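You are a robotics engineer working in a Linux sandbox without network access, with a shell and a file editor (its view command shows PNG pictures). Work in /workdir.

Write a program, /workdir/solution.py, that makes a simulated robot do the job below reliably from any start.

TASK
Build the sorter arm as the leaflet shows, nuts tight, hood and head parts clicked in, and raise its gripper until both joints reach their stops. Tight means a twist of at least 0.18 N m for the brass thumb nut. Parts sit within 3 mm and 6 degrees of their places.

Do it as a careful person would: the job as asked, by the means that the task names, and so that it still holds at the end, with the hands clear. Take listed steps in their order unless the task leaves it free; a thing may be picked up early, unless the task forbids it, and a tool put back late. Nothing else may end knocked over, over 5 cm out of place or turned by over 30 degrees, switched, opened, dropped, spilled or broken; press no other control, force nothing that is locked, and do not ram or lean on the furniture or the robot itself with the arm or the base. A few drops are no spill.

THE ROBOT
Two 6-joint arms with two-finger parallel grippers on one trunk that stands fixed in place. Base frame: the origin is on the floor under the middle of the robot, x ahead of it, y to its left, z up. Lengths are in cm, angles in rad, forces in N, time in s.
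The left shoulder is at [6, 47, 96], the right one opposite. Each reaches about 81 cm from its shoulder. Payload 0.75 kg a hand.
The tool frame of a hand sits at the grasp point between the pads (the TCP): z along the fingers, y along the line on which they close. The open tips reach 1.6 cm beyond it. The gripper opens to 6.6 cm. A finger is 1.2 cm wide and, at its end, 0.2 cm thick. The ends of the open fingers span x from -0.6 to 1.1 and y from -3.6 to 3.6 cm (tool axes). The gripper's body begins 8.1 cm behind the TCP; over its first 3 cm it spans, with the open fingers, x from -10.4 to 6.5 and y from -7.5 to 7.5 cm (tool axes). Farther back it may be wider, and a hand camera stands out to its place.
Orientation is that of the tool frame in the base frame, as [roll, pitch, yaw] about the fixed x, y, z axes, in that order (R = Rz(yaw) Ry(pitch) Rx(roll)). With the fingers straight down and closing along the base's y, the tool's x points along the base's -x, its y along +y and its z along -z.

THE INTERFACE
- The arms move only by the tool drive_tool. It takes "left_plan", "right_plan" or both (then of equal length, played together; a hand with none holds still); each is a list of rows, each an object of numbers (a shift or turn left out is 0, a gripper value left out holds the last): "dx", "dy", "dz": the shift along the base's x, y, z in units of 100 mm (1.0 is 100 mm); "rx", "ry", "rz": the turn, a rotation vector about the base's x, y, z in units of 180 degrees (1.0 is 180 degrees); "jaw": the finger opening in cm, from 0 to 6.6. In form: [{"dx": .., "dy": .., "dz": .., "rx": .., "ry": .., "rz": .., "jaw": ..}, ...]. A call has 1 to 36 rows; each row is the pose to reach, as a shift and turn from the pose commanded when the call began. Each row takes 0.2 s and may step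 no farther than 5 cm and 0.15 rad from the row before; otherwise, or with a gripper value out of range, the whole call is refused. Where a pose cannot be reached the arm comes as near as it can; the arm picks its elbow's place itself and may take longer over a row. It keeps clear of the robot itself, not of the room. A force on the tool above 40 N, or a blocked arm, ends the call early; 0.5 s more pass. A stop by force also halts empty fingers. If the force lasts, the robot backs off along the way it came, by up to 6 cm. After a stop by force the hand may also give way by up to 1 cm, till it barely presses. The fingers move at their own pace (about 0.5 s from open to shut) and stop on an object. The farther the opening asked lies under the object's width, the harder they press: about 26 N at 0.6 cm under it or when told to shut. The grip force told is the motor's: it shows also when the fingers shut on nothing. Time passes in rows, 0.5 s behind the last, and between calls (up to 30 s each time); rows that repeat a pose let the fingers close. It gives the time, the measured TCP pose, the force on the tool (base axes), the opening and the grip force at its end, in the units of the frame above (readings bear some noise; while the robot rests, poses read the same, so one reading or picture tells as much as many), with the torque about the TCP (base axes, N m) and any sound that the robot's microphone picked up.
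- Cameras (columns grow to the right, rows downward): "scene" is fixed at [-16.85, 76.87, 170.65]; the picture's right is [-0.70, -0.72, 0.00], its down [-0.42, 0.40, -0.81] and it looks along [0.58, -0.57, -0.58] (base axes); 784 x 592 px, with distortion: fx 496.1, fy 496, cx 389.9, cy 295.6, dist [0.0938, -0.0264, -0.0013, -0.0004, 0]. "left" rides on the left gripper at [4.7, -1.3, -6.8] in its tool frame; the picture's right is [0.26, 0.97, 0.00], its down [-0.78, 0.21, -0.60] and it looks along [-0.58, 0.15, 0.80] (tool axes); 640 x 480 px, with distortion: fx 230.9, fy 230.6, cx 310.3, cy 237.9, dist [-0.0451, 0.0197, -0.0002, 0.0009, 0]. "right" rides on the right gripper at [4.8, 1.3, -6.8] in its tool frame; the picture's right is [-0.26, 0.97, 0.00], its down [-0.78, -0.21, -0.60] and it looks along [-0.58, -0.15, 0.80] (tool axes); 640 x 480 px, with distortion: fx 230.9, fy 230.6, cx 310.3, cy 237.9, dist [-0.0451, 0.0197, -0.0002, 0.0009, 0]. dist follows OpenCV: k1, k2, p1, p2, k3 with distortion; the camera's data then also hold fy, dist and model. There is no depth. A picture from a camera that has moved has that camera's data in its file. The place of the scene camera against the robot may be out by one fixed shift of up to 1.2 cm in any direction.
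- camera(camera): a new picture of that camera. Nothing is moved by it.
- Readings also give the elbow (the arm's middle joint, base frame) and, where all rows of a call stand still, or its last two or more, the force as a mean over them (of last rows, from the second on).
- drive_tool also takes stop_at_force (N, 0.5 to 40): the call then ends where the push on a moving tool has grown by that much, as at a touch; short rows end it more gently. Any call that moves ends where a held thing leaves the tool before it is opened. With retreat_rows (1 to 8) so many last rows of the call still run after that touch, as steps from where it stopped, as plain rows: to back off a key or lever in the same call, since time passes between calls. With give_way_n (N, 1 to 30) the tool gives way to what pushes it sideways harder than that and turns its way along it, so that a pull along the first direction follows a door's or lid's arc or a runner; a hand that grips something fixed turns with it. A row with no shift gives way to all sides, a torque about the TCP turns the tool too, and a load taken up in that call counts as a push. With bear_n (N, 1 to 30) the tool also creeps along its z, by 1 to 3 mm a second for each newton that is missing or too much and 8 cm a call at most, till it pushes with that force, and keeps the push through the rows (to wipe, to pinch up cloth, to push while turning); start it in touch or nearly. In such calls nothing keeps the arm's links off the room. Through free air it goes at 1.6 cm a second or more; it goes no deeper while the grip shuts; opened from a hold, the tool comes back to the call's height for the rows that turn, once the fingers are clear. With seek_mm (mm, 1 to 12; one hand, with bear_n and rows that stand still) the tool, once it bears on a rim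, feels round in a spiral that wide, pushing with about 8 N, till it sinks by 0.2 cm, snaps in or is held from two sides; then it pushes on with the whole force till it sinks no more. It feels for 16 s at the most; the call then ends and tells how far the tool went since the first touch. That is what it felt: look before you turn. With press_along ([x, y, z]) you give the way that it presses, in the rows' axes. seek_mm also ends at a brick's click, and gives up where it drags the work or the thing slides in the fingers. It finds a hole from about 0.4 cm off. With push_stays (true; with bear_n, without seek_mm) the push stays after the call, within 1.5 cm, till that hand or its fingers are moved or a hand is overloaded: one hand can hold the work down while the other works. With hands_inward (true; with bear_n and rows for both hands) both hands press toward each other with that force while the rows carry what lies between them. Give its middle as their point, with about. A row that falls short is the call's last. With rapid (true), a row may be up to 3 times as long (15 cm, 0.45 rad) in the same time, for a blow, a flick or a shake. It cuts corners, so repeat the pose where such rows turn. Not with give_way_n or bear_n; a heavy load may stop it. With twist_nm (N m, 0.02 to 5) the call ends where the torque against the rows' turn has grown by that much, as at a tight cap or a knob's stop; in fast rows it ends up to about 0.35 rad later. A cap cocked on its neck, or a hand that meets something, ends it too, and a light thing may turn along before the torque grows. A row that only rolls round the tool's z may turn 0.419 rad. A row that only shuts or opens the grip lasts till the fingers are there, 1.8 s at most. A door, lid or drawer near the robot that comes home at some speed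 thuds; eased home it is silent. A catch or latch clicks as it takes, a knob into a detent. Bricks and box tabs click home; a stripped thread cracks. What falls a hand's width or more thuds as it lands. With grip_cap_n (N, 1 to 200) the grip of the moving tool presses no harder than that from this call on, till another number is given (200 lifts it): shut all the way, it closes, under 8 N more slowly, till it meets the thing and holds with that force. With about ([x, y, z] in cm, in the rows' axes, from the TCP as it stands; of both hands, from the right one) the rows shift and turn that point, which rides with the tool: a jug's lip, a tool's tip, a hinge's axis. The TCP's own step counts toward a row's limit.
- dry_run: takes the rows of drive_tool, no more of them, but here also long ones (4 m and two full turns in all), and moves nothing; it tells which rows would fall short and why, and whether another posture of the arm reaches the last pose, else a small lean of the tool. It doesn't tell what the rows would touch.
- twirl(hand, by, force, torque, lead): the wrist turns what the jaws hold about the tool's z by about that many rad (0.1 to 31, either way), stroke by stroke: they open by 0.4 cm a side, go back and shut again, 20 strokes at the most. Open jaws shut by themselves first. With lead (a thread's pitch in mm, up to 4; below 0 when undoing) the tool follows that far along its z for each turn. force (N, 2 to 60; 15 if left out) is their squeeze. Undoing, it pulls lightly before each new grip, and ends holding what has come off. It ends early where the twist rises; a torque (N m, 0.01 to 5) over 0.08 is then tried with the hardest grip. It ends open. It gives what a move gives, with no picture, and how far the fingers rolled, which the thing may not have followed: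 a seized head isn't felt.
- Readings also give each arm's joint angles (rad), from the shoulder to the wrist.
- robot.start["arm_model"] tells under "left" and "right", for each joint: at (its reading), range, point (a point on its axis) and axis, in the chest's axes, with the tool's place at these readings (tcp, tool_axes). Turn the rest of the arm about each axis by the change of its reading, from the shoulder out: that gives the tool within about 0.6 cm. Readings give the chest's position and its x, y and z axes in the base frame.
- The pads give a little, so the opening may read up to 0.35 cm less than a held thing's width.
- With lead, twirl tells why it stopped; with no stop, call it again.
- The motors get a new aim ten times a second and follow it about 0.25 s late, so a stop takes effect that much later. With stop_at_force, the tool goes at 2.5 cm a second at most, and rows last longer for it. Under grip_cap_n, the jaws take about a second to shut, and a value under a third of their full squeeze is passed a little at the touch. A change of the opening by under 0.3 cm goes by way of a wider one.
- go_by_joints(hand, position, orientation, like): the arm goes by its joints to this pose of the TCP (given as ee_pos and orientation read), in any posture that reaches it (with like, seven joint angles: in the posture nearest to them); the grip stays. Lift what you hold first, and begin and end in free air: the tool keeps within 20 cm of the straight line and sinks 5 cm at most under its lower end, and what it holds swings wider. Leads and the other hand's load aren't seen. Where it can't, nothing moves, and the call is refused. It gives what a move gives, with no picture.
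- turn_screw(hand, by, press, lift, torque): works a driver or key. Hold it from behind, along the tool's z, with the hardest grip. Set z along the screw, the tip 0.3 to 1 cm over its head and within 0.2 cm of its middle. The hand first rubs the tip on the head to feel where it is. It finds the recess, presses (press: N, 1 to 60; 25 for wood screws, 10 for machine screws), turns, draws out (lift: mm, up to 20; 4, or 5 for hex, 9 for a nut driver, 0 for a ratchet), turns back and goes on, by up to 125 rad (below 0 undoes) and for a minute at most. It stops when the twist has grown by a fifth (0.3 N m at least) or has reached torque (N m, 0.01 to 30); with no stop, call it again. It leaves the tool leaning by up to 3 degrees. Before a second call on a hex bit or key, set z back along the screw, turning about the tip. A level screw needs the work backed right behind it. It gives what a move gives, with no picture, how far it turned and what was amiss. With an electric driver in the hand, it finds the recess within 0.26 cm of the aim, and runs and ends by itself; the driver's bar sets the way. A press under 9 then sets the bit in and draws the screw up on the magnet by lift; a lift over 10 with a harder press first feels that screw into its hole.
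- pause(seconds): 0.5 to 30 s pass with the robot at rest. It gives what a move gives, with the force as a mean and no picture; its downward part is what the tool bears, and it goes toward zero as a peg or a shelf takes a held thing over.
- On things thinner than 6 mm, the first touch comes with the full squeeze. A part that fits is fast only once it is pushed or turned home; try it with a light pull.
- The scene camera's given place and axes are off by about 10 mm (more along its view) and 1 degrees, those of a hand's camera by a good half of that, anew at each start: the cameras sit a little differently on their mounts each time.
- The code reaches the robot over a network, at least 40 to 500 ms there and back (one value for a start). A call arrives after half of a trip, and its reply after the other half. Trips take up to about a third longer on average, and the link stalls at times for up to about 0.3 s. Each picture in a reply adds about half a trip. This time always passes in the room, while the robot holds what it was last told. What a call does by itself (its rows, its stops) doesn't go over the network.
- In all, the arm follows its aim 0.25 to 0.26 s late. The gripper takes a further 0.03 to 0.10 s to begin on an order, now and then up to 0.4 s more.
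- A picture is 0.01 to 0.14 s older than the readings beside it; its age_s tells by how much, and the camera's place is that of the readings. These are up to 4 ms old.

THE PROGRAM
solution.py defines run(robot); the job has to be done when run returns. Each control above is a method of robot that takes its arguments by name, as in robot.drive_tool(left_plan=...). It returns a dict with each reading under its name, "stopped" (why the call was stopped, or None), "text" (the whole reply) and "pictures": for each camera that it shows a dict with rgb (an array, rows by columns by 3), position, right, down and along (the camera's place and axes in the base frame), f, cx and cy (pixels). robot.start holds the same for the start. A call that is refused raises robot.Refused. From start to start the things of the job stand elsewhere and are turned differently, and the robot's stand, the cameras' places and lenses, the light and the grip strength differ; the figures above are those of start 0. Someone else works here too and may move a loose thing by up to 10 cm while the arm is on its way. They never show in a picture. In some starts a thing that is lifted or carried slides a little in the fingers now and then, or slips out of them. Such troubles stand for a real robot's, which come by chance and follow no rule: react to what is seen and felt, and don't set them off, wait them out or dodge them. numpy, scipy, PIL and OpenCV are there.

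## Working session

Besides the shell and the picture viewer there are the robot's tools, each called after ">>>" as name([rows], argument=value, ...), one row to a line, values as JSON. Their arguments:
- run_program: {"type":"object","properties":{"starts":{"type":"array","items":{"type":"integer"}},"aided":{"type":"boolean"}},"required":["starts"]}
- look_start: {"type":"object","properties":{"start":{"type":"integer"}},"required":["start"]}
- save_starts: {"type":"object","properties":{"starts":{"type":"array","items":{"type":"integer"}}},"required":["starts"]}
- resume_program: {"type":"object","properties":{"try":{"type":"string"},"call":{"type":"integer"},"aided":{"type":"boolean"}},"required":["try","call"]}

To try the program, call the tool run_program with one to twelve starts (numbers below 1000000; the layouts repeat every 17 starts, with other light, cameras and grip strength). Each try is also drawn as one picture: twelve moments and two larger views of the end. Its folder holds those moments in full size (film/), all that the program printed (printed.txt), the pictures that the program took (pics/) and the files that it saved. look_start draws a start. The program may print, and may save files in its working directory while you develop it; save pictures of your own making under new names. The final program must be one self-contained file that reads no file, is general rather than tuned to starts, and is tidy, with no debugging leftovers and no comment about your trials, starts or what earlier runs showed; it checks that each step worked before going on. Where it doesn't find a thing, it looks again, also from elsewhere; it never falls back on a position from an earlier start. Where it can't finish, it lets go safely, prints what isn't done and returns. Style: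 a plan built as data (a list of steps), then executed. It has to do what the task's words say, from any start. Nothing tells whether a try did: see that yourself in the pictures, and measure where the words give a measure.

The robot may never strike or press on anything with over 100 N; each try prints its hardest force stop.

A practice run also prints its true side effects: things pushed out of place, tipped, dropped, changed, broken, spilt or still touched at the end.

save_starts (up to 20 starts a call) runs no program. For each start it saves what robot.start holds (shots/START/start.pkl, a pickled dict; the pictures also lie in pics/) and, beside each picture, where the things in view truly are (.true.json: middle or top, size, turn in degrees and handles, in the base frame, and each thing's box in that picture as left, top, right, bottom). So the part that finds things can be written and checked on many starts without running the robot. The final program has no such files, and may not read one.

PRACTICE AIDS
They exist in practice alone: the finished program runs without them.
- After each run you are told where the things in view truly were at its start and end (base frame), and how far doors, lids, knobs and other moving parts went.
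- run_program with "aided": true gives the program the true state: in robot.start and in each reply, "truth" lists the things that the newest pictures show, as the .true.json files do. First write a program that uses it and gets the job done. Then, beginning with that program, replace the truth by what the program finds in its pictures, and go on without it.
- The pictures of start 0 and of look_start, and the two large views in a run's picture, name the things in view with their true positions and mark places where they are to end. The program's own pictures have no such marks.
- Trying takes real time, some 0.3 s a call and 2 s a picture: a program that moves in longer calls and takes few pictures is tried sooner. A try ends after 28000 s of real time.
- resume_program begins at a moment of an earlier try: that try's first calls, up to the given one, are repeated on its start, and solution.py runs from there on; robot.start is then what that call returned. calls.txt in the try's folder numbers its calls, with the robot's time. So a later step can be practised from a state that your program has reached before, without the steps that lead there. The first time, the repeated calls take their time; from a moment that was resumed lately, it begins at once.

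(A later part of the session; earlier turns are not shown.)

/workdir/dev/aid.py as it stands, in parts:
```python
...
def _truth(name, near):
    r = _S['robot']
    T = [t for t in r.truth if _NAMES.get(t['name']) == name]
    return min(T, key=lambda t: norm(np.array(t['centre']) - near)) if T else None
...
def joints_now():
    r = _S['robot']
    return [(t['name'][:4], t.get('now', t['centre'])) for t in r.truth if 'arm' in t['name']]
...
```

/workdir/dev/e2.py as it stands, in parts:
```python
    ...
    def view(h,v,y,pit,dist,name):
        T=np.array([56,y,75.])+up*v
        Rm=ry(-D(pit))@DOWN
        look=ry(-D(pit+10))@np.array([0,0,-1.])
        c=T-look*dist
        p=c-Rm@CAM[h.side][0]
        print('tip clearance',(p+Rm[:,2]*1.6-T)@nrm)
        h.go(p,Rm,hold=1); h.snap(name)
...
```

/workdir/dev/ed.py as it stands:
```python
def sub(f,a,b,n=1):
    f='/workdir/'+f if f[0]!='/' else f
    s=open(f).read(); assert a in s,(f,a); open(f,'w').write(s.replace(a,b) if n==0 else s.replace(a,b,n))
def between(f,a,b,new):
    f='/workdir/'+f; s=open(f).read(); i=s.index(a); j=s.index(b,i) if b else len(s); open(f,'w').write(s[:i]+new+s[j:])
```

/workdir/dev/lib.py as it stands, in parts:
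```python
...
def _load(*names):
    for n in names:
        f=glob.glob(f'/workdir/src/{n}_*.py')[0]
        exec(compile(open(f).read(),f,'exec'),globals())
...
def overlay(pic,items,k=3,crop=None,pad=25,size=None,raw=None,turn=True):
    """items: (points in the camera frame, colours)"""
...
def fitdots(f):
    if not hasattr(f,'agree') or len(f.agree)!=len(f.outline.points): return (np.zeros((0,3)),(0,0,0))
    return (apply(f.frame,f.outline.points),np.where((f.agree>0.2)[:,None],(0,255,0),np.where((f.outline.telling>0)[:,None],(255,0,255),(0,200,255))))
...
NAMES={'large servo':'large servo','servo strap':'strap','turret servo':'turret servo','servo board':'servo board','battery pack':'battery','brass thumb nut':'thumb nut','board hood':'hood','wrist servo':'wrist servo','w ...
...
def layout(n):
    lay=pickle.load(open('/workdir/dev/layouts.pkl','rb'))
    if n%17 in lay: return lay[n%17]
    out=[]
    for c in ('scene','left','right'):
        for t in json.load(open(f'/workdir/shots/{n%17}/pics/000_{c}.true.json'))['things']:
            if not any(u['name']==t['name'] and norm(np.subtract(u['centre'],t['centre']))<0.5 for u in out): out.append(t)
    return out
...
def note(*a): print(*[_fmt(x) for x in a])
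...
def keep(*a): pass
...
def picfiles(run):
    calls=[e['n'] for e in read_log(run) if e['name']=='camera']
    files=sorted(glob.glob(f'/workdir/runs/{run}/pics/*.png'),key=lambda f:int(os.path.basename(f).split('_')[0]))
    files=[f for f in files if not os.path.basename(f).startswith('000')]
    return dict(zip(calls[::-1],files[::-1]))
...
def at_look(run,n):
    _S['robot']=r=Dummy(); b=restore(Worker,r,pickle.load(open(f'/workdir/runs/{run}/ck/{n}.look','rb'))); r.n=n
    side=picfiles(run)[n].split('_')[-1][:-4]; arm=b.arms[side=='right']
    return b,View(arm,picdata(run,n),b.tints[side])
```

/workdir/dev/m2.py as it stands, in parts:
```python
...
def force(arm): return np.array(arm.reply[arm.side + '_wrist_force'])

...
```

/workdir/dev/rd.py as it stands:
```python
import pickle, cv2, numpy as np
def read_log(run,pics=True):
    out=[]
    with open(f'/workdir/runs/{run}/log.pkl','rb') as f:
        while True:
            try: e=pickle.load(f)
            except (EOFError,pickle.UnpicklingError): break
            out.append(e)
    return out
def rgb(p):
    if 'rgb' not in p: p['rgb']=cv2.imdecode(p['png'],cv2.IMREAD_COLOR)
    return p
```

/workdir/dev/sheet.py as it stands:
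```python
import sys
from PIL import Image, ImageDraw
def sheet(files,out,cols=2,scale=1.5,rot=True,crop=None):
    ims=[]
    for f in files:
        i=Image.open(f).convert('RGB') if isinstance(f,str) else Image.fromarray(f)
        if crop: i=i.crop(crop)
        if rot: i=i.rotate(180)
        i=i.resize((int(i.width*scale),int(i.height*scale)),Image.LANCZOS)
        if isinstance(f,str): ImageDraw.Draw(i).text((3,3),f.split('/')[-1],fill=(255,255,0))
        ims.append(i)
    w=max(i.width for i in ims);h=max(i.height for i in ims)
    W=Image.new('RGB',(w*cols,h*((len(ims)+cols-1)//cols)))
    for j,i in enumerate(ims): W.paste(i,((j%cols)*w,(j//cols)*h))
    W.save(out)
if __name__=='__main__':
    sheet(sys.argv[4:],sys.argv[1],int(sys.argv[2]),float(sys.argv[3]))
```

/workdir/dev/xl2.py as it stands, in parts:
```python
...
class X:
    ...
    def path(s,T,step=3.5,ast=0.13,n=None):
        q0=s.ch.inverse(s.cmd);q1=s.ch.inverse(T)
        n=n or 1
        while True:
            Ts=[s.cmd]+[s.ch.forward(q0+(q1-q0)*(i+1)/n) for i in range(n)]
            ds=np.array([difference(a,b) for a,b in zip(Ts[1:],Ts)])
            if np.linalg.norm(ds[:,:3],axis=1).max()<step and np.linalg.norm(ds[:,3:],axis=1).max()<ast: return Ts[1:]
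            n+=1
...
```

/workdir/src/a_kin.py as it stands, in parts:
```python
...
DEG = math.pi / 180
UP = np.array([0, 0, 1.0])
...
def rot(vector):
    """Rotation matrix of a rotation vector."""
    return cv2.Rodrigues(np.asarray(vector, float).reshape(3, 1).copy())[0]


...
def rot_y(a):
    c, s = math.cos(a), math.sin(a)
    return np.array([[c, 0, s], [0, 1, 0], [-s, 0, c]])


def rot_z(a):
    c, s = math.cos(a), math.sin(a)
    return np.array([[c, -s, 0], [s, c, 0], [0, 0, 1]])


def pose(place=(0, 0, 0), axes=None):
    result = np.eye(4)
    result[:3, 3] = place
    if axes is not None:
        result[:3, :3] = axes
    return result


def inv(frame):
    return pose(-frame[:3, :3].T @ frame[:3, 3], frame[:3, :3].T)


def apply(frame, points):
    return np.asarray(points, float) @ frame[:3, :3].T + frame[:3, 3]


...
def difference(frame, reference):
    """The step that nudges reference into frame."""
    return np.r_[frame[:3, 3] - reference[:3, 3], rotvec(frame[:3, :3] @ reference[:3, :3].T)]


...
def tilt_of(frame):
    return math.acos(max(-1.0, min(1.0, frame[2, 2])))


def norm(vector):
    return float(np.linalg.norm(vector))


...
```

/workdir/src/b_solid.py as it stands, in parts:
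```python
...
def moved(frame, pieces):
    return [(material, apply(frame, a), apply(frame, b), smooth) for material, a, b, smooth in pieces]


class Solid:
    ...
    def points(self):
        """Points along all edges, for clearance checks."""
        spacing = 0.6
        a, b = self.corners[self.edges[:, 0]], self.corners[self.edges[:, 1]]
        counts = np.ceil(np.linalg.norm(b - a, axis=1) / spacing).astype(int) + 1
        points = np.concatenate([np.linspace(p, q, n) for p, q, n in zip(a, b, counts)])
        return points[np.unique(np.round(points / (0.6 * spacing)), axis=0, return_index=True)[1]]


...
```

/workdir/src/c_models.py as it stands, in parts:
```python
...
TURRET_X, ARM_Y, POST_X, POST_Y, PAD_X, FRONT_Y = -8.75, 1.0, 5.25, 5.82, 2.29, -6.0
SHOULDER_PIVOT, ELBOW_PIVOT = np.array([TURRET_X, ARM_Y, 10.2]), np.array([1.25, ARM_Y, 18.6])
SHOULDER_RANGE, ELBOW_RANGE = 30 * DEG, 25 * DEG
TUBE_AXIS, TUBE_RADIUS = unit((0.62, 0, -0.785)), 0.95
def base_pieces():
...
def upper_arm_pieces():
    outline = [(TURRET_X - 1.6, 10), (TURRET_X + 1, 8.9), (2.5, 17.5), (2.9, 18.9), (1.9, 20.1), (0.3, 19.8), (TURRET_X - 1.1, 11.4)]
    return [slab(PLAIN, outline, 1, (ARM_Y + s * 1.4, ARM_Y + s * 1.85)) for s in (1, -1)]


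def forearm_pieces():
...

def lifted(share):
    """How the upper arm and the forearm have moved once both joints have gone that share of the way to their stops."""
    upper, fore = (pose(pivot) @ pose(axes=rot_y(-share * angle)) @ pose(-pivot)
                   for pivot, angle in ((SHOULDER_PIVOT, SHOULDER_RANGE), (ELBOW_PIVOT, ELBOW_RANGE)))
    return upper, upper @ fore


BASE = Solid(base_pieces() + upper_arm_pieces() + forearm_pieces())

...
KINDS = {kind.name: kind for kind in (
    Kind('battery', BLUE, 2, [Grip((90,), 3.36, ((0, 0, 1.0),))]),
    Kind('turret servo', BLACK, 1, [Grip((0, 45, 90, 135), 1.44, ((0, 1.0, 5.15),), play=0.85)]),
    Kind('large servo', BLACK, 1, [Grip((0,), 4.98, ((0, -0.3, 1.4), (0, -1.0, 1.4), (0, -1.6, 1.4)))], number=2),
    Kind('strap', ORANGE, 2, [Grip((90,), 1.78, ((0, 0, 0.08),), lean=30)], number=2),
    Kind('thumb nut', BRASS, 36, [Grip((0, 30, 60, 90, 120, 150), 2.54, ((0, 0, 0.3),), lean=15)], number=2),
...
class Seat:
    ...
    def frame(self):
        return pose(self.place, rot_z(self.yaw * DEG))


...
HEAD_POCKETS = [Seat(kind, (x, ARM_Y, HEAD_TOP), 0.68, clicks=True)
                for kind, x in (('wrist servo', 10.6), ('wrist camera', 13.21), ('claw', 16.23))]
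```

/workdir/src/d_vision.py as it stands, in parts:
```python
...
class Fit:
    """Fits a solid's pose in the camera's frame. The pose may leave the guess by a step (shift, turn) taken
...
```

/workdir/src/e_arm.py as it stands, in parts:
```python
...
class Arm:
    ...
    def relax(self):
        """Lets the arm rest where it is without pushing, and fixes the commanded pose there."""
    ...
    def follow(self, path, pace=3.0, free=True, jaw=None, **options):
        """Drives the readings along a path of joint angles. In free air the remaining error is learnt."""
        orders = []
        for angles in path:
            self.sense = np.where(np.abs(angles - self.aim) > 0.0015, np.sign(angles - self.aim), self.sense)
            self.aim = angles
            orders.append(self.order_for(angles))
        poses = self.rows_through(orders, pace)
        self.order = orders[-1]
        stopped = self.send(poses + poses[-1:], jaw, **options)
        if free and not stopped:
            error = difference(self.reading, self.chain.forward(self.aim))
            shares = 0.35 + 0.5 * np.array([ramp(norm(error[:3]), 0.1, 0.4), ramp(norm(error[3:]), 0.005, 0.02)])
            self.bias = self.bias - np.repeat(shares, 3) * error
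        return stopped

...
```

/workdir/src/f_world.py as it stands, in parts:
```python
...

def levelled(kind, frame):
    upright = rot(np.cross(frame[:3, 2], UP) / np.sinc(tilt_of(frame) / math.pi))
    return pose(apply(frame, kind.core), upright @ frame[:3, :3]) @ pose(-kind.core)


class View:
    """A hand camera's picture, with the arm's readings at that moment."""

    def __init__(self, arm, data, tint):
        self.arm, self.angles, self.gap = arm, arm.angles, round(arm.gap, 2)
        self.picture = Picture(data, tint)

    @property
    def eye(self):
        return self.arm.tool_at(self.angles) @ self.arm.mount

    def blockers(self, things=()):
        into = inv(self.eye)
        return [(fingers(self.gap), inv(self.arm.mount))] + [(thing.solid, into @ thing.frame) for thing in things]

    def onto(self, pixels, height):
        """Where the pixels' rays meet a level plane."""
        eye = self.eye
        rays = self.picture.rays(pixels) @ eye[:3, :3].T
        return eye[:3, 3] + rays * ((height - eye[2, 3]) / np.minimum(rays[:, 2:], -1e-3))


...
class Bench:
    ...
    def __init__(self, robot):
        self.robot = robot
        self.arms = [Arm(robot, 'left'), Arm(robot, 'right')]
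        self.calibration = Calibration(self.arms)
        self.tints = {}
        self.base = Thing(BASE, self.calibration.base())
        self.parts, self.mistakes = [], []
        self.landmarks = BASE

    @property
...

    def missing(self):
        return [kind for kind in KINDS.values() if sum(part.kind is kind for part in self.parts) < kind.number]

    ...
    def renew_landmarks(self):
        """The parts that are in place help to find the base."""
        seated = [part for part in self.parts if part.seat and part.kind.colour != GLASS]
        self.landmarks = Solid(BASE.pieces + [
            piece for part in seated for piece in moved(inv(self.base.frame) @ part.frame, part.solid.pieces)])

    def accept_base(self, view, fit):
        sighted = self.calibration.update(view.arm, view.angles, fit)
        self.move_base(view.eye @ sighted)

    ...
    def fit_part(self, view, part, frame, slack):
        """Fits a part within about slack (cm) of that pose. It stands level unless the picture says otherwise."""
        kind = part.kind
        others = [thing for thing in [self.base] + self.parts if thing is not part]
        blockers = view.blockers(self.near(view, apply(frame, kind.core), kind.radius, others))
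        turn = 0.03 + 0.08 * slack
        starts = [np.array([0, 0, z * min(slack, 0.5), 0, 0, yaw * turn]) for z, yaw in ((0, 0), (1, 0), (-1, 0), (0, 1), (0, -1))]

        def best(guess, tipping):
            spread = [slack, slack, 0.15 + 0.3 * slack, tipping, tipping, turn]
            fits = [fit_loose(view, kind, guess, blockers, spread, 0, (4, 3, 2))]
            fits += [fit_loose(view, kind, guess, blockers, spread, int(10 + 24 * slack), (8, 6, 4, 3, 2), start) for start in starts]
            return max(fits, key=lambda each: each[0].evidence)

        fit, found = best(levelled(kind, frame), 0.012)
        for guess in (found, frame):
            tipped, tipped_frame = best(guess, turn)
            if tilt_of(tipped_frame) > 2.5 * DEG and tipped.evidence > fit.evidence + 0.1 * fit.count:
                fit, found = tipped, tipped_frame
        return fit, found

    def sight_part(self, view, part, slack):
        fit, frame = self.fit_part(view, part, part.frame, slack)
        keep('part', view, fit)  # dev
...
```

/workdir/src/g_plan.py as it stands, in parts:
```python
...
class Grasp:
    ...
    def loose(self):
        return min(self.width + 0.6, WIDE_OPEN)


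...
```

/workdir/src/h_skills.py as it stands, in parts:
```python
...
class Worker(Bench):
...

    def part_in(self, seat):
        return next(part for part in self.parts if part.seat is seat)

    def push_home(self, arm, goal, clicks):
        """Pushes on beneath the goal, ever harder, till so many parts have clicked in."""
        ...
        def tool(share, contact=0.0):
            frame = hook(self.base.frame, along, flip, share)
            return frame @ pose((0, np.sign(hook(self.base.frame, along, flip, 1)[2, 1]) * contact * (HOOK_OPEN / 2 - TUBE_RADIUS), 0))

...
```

```bash
cd /workdir/dev; python - <<'EOF'
from lib import *
for n in range(17):
    T=layout(n); print(n,len([t for t in T if t['name'] in NAMES]),[(NAMES[t['name']],t.get('tilt'),t['centre'][2]) for t in T if t['name'] in NAMES and t.get('tilt',0)>2])
print(layout(1)[3])
print(sorted({t['name'] for n in range(17) for t in layout(n)}))
EOF
head -c 1500 ../runs/019_start1/notes.txt | head -5; python - <<'EOF'
import sys; sys.path.insert(0,'/workdir/dev')
from lib import *
for run in ('019_start1','019_start15'):
  last={}
  for e in read_log(run):
    for t in e['r'].get('truth') or []:
        if t['name'] in NAMES and ('nut' in t['name'] or 'strap' in t['name']):
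            key=(t['name'],tuple(np.round(t['centre'],0)))
            if key not in last and t['centre'][2]<78: last[key]=1; print(run,e['n'],t['name'],t['centre'],t.get('tilt'),t['yaw'])
EOF
```

```text
0 13 [('servo board', 13, 76.5)]
1 13 [('thumb nut', 22, 75.9)]
2 13 []
3 13 [('servo board', 16, 76.9)]
4 13 [('servo board', 4, 76.9), ('thumb nut', 8, 76.2)]
5 13 [('thumb nut', 7, 76.2)]
6 13 [('servo board', 8, 76.6), ('thumb nut', 23, 75.9)]
7 13 [('thumb nut', 6, 76.2)]
8 13 []
9 13 [('servo board', 4, 77.0)]
10 13 []
11 12 []
12 13 [('servo board', 10, 76.8)]
13 13 [('servo board', 4, 77.0), ('thumb nut', 7, 76.2)]
14 13 [('servo board', 10, 76.5)]
15 13 [('thumb nut', 20, 75.9)]
16 13 [('servo board', 5, 76.9)]
{'name': 'large servo', 'centre': [45.5, 35.5, 76.6], 'size': [6.6, 5.2, 2.5], 'yaw': 90.0, 'tilt': 0, 'foot_top_z': [75.4, 77.9]}
['battery pack', 'board hood', 'brass thumb nut', 'claw gripper', 'cream head tray', 'forearm', 'grey servo tray', 'large servo', 'servo board', 'servo strap', 'short five-millimetre bolt', 'sorter arm base', 'turret servo', 'upper arm', 'wrist camera', 'wrist servo']
6 MARK 1 step
22 stock 13
22 MARK 2 step
22 strap left -0/30 1.19 
30  at 0.94 [1.0 -0.4 -1.1|-0.1 -0.1 0.2]
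019_start1 0 servo strap [53.7, 44.5, 76.5] 0 -90.0
019_start1 0 servo strap [58.7, 44.5, 76.5] 0 -90.0
019_start1 0 brass thumb nut [58.3, 34.2, 76.1] 0 162.0
019_start1 8 brass thumb nut [54.4, 54.6, 75.9] 22 22.0
019_start1 96 brass thumb nut [54.6, 54.4, 75.9] 25 22.0
019_start15 0 servo strap [38.3, 43.6, 76.5] 0 -89.0
019_start15 0 servo strap [43.3, 43.7, 76.5] 0 -89.0
019_start15 0 brass thumb nut [33.7, 53.7, 75.9] 20 -99.0
019_start15 0 brass thumb nut [44.4, 29.7, 76.1] 0 41.0
019_start15 81 brass thumb nut [34.3, 63.0, 75.7] 0 -82.0
019_start15 180 brass thumb nut [25.4, -16.3, 76.2] 53 170.0
019_start15 205 brass thumb nut [25.5, -16.2, 76.2] 52 174.0
```

```bash
cd /workdir/dev; python show.py 530 019_16:315:full 327:full 349:full 353:full 019_1:50:full 019_1:50:w
```

```text
(no output)
```

View /workdir/v/a.png

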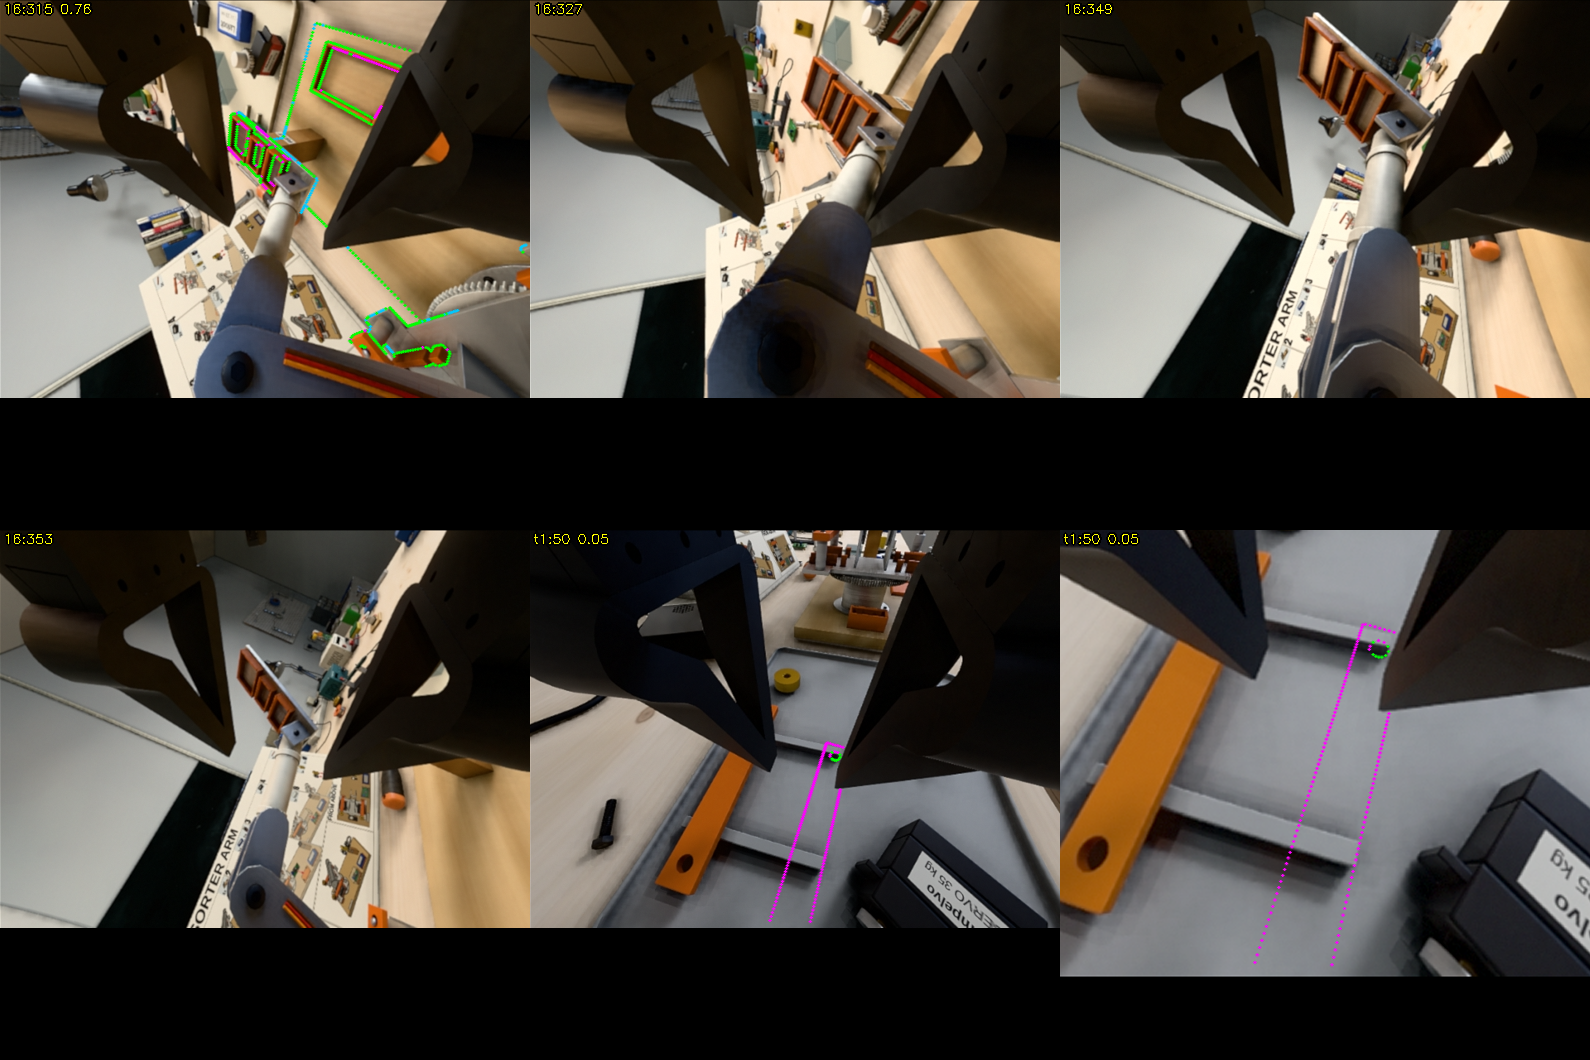

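```bash
cd /workdir; rm -rf src_bak2; cp -r src src_bak2; cat dev/ed.py; cat > /tmp/e1.py <<'EOF'
import sys; sys.path.insert(0,'/workdir/dev')
from ed import *
B,C,E,F,G,H,I=['/workdir/src/'+n for n in ('b_solid.py','c_models.py','e_arm.py','f_world.py','g_plan.py','h_skills.py','i_main.py')]
sub(B,'''        """Points along all edges, for clearance checks."""''','''        """Points along all edges and in the middle of each piece, for clearance checks."""''')
sub(B,'''        return points[np.unique(np.round(points / (0.6 * spacing)), axis=0, return_index=True)[1]]''','''        return np.r_[self.middles, points[np.unique(np.round(points / (0.6 * spacing)), axis=0, return_index=True)[1]]]''')
between(C,'def lifted(share):','BASE = Solid','''def lifted(shares):
    """How the upper arm and the forearm have moved once their joints have gone these shares of the way to their stops."""
    upper, fore = (pose(pivot) @ pose(axes=rot_y(-angle)) @ pose(-pivot)
                   for pivot, angle in zip((SHOULDER_PIVOT, ELBOW_PIVOT), shares * JOINT_RANGES))
    return upper, upper @ fore


def base_solid(shares):
    upper, fore = lifted(shares)
    return Solid(base_pieces() + moved(upper, upper_arm_pieces()) + moved(fore, forearm_pieces()))


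''')
sub(C,'BASE = Solid(base_pieces() + upper_arm_pieces() + forearm_pieces())','BASE = base_solid(0)')
sub(C,'SHOULDER_RANGE, ELBOW_RANGE = 30 * DEG, 25 * DEG','JOINT_RANGES, HEAD_MIDDLE = np.array([30, 25]) * DEG, np.array([13.5, ARM_Y, 10.0])')
sub(E,'''        if free and not stopped:
            error''','''        if free and not stopped and self.force[2] > 13:
            self.relax()
            return f'something is in the way of the {self.side} hand'
        if free and not stopped:
            error''')
sub(F,'''        self.parts, self.mistakes = [], []
        self.landmarks = BASE
''','''        self.parts, self.mistakes, self.setbacks = [], [], []
        self.landmarks, self.shares = BASE, np.zeros(2)
''')
sub(F,'''    def missing(self):''','''    def part_in(self, seat):
        return next((part for part in self.parts if part.seat is seat), None)

    def missing(self):''')
sub(F,'Solid(BASE.pieces + [','Solid(self.base.solid.pieces + [')
sub(F,'''    def accept_base(''','''    def move_joints(self, shares):
        """Takes the kit's arm, with the parts in its head, to be raised by these shares of its joints' ranges."""
        base = self.base.frame
        for part in filter(None, map(self.part_in, HEAD_POCKETS)):
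            part.frame = base @ lifted(shares)[1] @ inv(base @ lifted(self.shares)[1]) @ part.frame
        self.shares, self.base.solid = shares, base_solid(shares)
        self.renew_landmarks()

    def sight_head(self, view):
        """Finds how far the kit's arm is raised; gives the head's distance from its end position, or None if it isn't seen."""
        base = inv(view.eye) @ self.base.frame
        head = Solid(forearm_pieces() + [piece for seat in HEAD_POCKETS if self.part_in(seat)
                                         for piece in moved(seat.frame, KINDS[seat.kind].solid.pieces)])

        def fit_at(shares):
            guess = base @ lifted(np.array(shares))[1]
            return Fit(view.picture, head, guess, guess @ pose(HEAD_MIDDLE), [1.5, 0.15, 1.5, 0.01, 0.05, 0.01], view.blockers(), 27, (8, 6, 4, 3, 2))

        fit = fit_at(self.shares)
        if fit.score < 0.5:
            fit = max([fit, *map(fit_at, itertools.product(np.linspace(0, 1, 7), np.linspace(0, 1, 4)))], key=lambda each: each.evidence)
        keep('head', view, fit)  # dev
        if fit.score < 0.35 or fit.found < 15:
            return None
        seen = inv(base) @ fit.frame @ pose(HEAD_MIDDLE)

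        def misfit(shares):
            return difference(seen, lifted(np.array(shares))[1] @ pose(HEAD_MIDDLE))[[0, 2, 4]] * (1, 1, 8)

        self.move_joints(np.array(min(itertools.product(np.linspace(0, 1, 41), repeat=2), key=lambda shares: norm(misfit(shares)))))
        note(' head', fit.score, fit.found, self.shares * JOINT_RANGES / DEG, misfit((1, 1)), joints_now())  # dev
        return norm(misfit((1, 1))[:2])

    def accept_base(''')
sub(F,'''        fit, found = best(levelled(kind, frame), 0.012)
        for guess in (found, frame):
            tipped, tipped_frame = best(guess, turn)
            if tilt_of(tipped_frame) > 2.5 * DEG and tipped.evidence > fit.evidence + 0.1 * fit.count:
                fit, found = tipped, tipped_frame
        return fit, found
''','''        fit, found = best(levelled(kind, frame), 0.012)
        guesses = [found, frame]
        if slack > 1 and fit.merit < 0.75:
            guesses += [tipped_over(kind, found, 20 * DEG * rot_z(heading)[0]) for heading in np.arange(0, 360, 60) * DEG]
        tipped, tipped_frame = max((best(guess, turn) for guess in guesses), key=lambda each: each[0].evidence)
        if tilt_of(tipped_frame) > 2.5 * DEG and tipped.evidence > fit.evidence + 0.1 * fit.count:
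            return tipped, tipped_frame
        return fit, found
''')
between(F,'def levelled(','class View','''def tipped_over(kind, frame, turn):
    """The part's pose after that turn about its core."""
    return pose(apply(frame, kind.core), rot(turn) @ frame[:3, :3]) @ pose(-kind.core)


def levelled(kind, frame):
    return tipped_over(kind, frame, np.cross(frame[:3, 2], UP) / np.sinc(tilt_of(frame) / math.pi))


''')
EOF
python /tmp/e1.py; cd dev; cat > /tmp/t1.py <<'EOF'
from lib import *
ims=[]
for run,ns in (('019_start1',(89,91,95)),('019_start15',(85,202,206)),('019_start16',(183,)),('019_start11',(80,))):
    cams=sorted(picfiles(run))
    for n in ns:
        n=min(c for c in cams if c>=n); b,v=at_look(run,n)
        p=min(b.loose(KINDS['thumb nut']),key=lambda p:norm(p.frame[:3,3]-v.arm.tool[:3,3]))
        t=time.time(); f,fr=b.fit_part(v,p,p.frame,1.2); print(run,n,f.merit,tilt_of(fr)/DEG,fr[:3,2],apply(fr,(0,0,.7)),_truth('thumb nut',fr[:3,3]),time.time()-t)
        ims.append(overlay(v.picture,[fitdots(f)],crop='auto',size=400))
sheet(ims,'/workdir/v/a.png',4,1,False)
EOF
PYTHONPATH=. python /tmp/t1.py
```

```text
def sub(f,a,b,n=1):
    f='/workdir/'+f if f[0]!='/' else f
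    s=open(f).read(); assert a in s,(f,a); open(f,'w').write(s.replace(a,b) if n==0 else s.replace(a,b,n))
def between(f,a,b,new):
    f='/workdir/'+f; s=open(f).read(); i=s.index(a); j=s.index(b,i) if b else len(s); open(f,'w').write(s[:i]+new+s[j:])Traceback (most recent call last):
  File "/tmp/e1.py", line 6, in <module>
    between(C,'def lifted(share):','BASE = Solid','''def lifted(shares):
    ~~~~~~~^^^^^^^^^^^^^^^^^^^^^^^^^^^^^^^^^^^^^^^^^^^^^^^^^^^^^^^^^^^^^
        """How the upper arm and the forearm have moved once their joints have gone these shares of the way to their stops."""
        ^^^^^^^^^^^^^^^^^^^^^^^^^^^^^^^^^^^^^^^^^^^^^^^^^^^^^^^^^^^^^^^^^^^^^^^^^^^^^^^^^^^^^^^^^^^^^^^^^^^^^^^^^^^^^^^^^^^^^^
    ...<9 lines>...
    
    
    ''')
    ^^^^
  File "/workdir/dev/ed.py", line 5, in between
    f='/workdir/'+f; s=open(f).read(); i=s.index(a); j=s.index(b,i) if b else len(s); open(f,'w').write(s[:i]+new+s[j:])
                       ~~~~^^^
FileNotFoundError: [Errno 2] No such file or directory: '/workdir//workdir/src/c_models.py'
Traceback (most recent call last):
  File "/tmp/t1.py", line 1, in <module>
    from lib import *
  File "/workdir/dev/lib.py", line 8, in <module>
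    _load(*[n for n in os.environ.get('MODS','abcdefghi') if glob.glob(f'/workdir/src/{n}_*.py')])
    ~~~~~^^^^^^^^^^^^^^^^^^^^^^^^^^^^^^^^^^^^^^^^^^^^^^^^^^^^^^^^^^^^^^^^^^^^^^^^^^^^^^^^^^^^^^^^^
  File "/workdir/dev/lib.py", line 6, in _load
    exec(compile(open(f).read(),f,'exec'),globals())
    ~~~~^^^^^^^^^^^^^^^^^^^^^^^^^^^^^^^^^^^^^^^^^^^^
  File "/workdir/src/a_kin.py", line 7, in <module>
    import cv2
ModuleNotFoundError: No module named 'cv2'
```

```bash
cd /workdir; cp src_bak2/* src/; sed -i "s#f='/workdir/'+f; s=open#f='/workdir/'+f if f[0]!='/' else f; s=open#" dev/ed.py; python /tmp/e1.py; cd dev; cp /tmp/t1.py t10.py; python t10.py
```

```text
Traceback (most recent call last):
  File "/workdir/dev/t10.py", line 8, in <module>
    t=time.time(); f,fr=b.fit_part(v,p,p.frame,1.2); print(run,n,f.merit,tilt_of(fr)/DEG,fr[:3,2],apply(fr,(0,0,.7)),_truth('thumb nut',fr[:3,3]),time.time()-t)
                                                                                                                     ^^^^^^
NameError: name '_truth' is not defined
```

View /workdir/v/a.png

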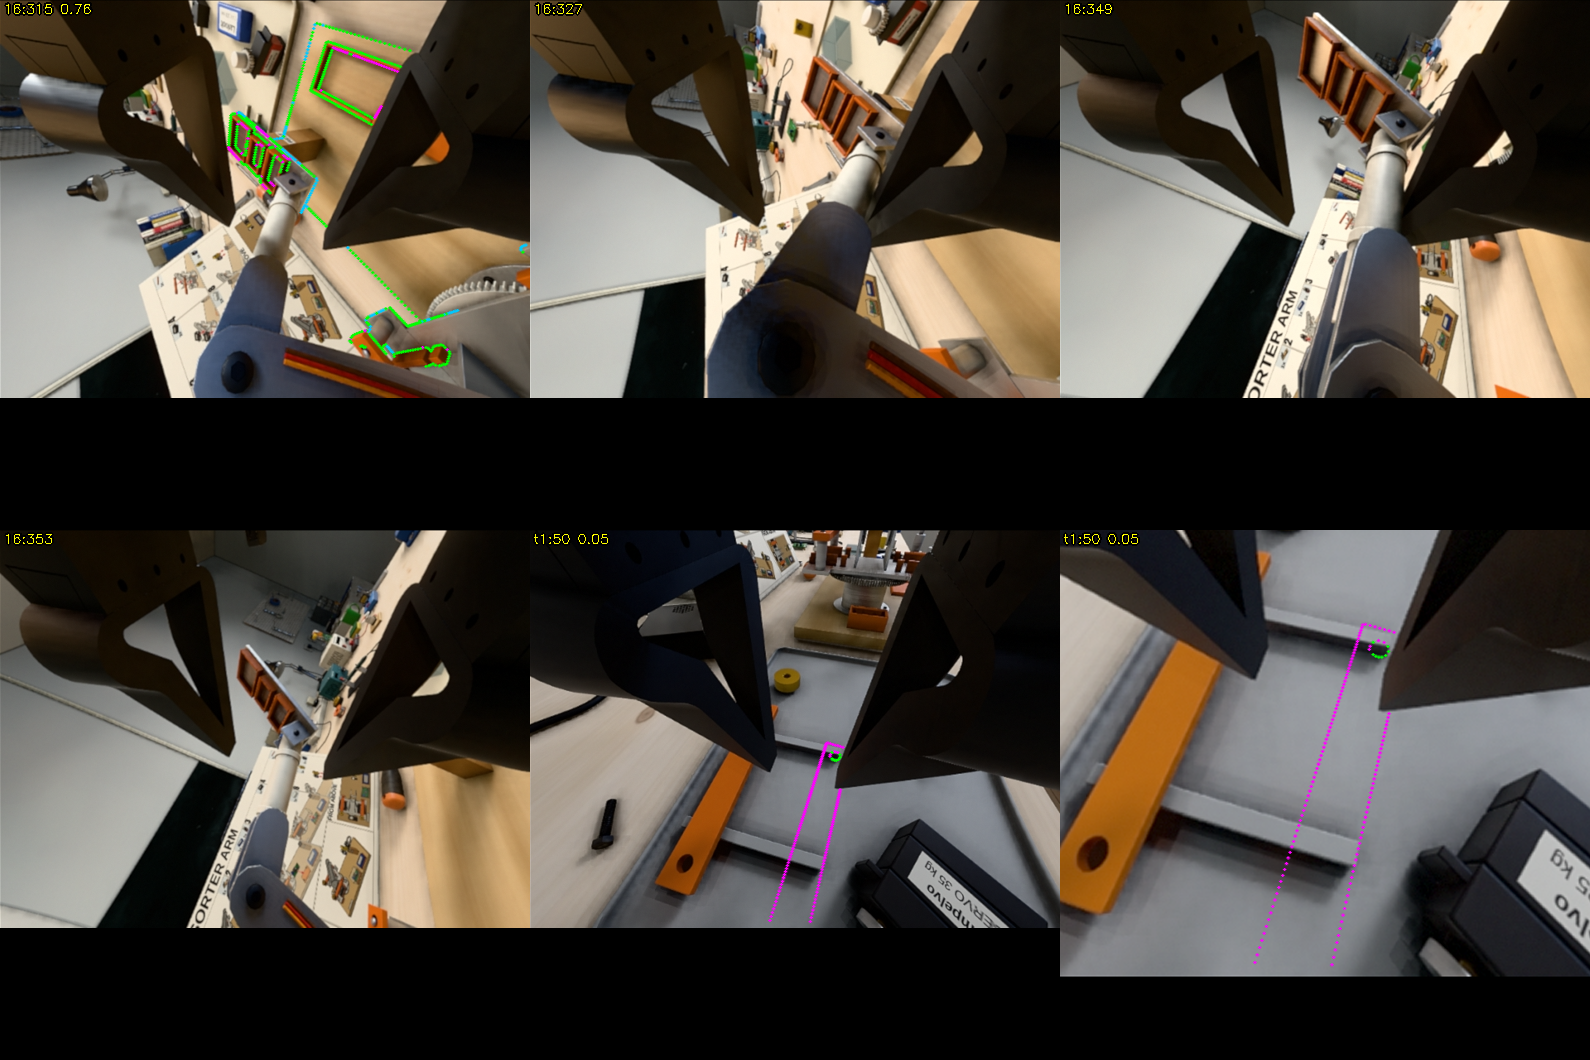

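```bash
cd /workdir/dev; sed -i "s/^from lib import \*/from lib import *\nfrom lib import _truth/; s/_truth('thumb nut',fr\[:3,3\])/[(t['centre'],t['tilt']) for t in [_truth('thumb nut',fr[:3,3])] if t]/" t10.py; python t10.py
```

```text
019_start1 89 0.7215189873417721 20.387227930665446 [-0.3  -0.17  0.94] [55.   54.68 76.29] [([54.4, 54.6, 75.9], 22)] 0.597062349319458
019_start1 91 0.6795927410099502 19.685253224599585 [-0.29 -0.16  0.94] [55.04 54.67 76.07] [([54.4, 54.6, 75.9], 22)] 0.6330997943878174
019_start1 95 0.5633395318957325 21.44649793076724 [-0.01  0.37  0.93] [55.   54.59 76.04] [([54.4, 54.6, 75.9], 22)] 0.6569783687591553
019_start15 85 0.8597197263706021 0.02661370161161829 [-0. -0.  1.] [44.4  29.55 76.06] [([44.4, 29.7, 76.1], 0)] 0.20017290115356445
019_start15 202 0.4942528735632184 0.04397079218538542 [-0.  0.  1.] [ 25.04 -16.27  75.85] [([25.4, -16.3, 76.2], 53)] 0.586169958114624
019_start15 206 0.4227423010751825 0.03337775829041362 [ 0. -0.  1.] [ 25.19 -16.15  75.78] [([25.5, -16.2, 76.2], 52)] 0.6426334381103516
019_start16 183 0.8281961254877587 0.049775679098497366 [-0. -0.  1.] [24.17 43.94 75.71] [([23.5, 44.2, 75.7], 0)] 0.1902635097503662
019_start11 80 0.786569968268678 0.023771139264980867 [-0. -0.  1.] [49.37 54.08 75.61] [([49.4, 53.8, 75.7], 0)] 0.19496870040893555
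```

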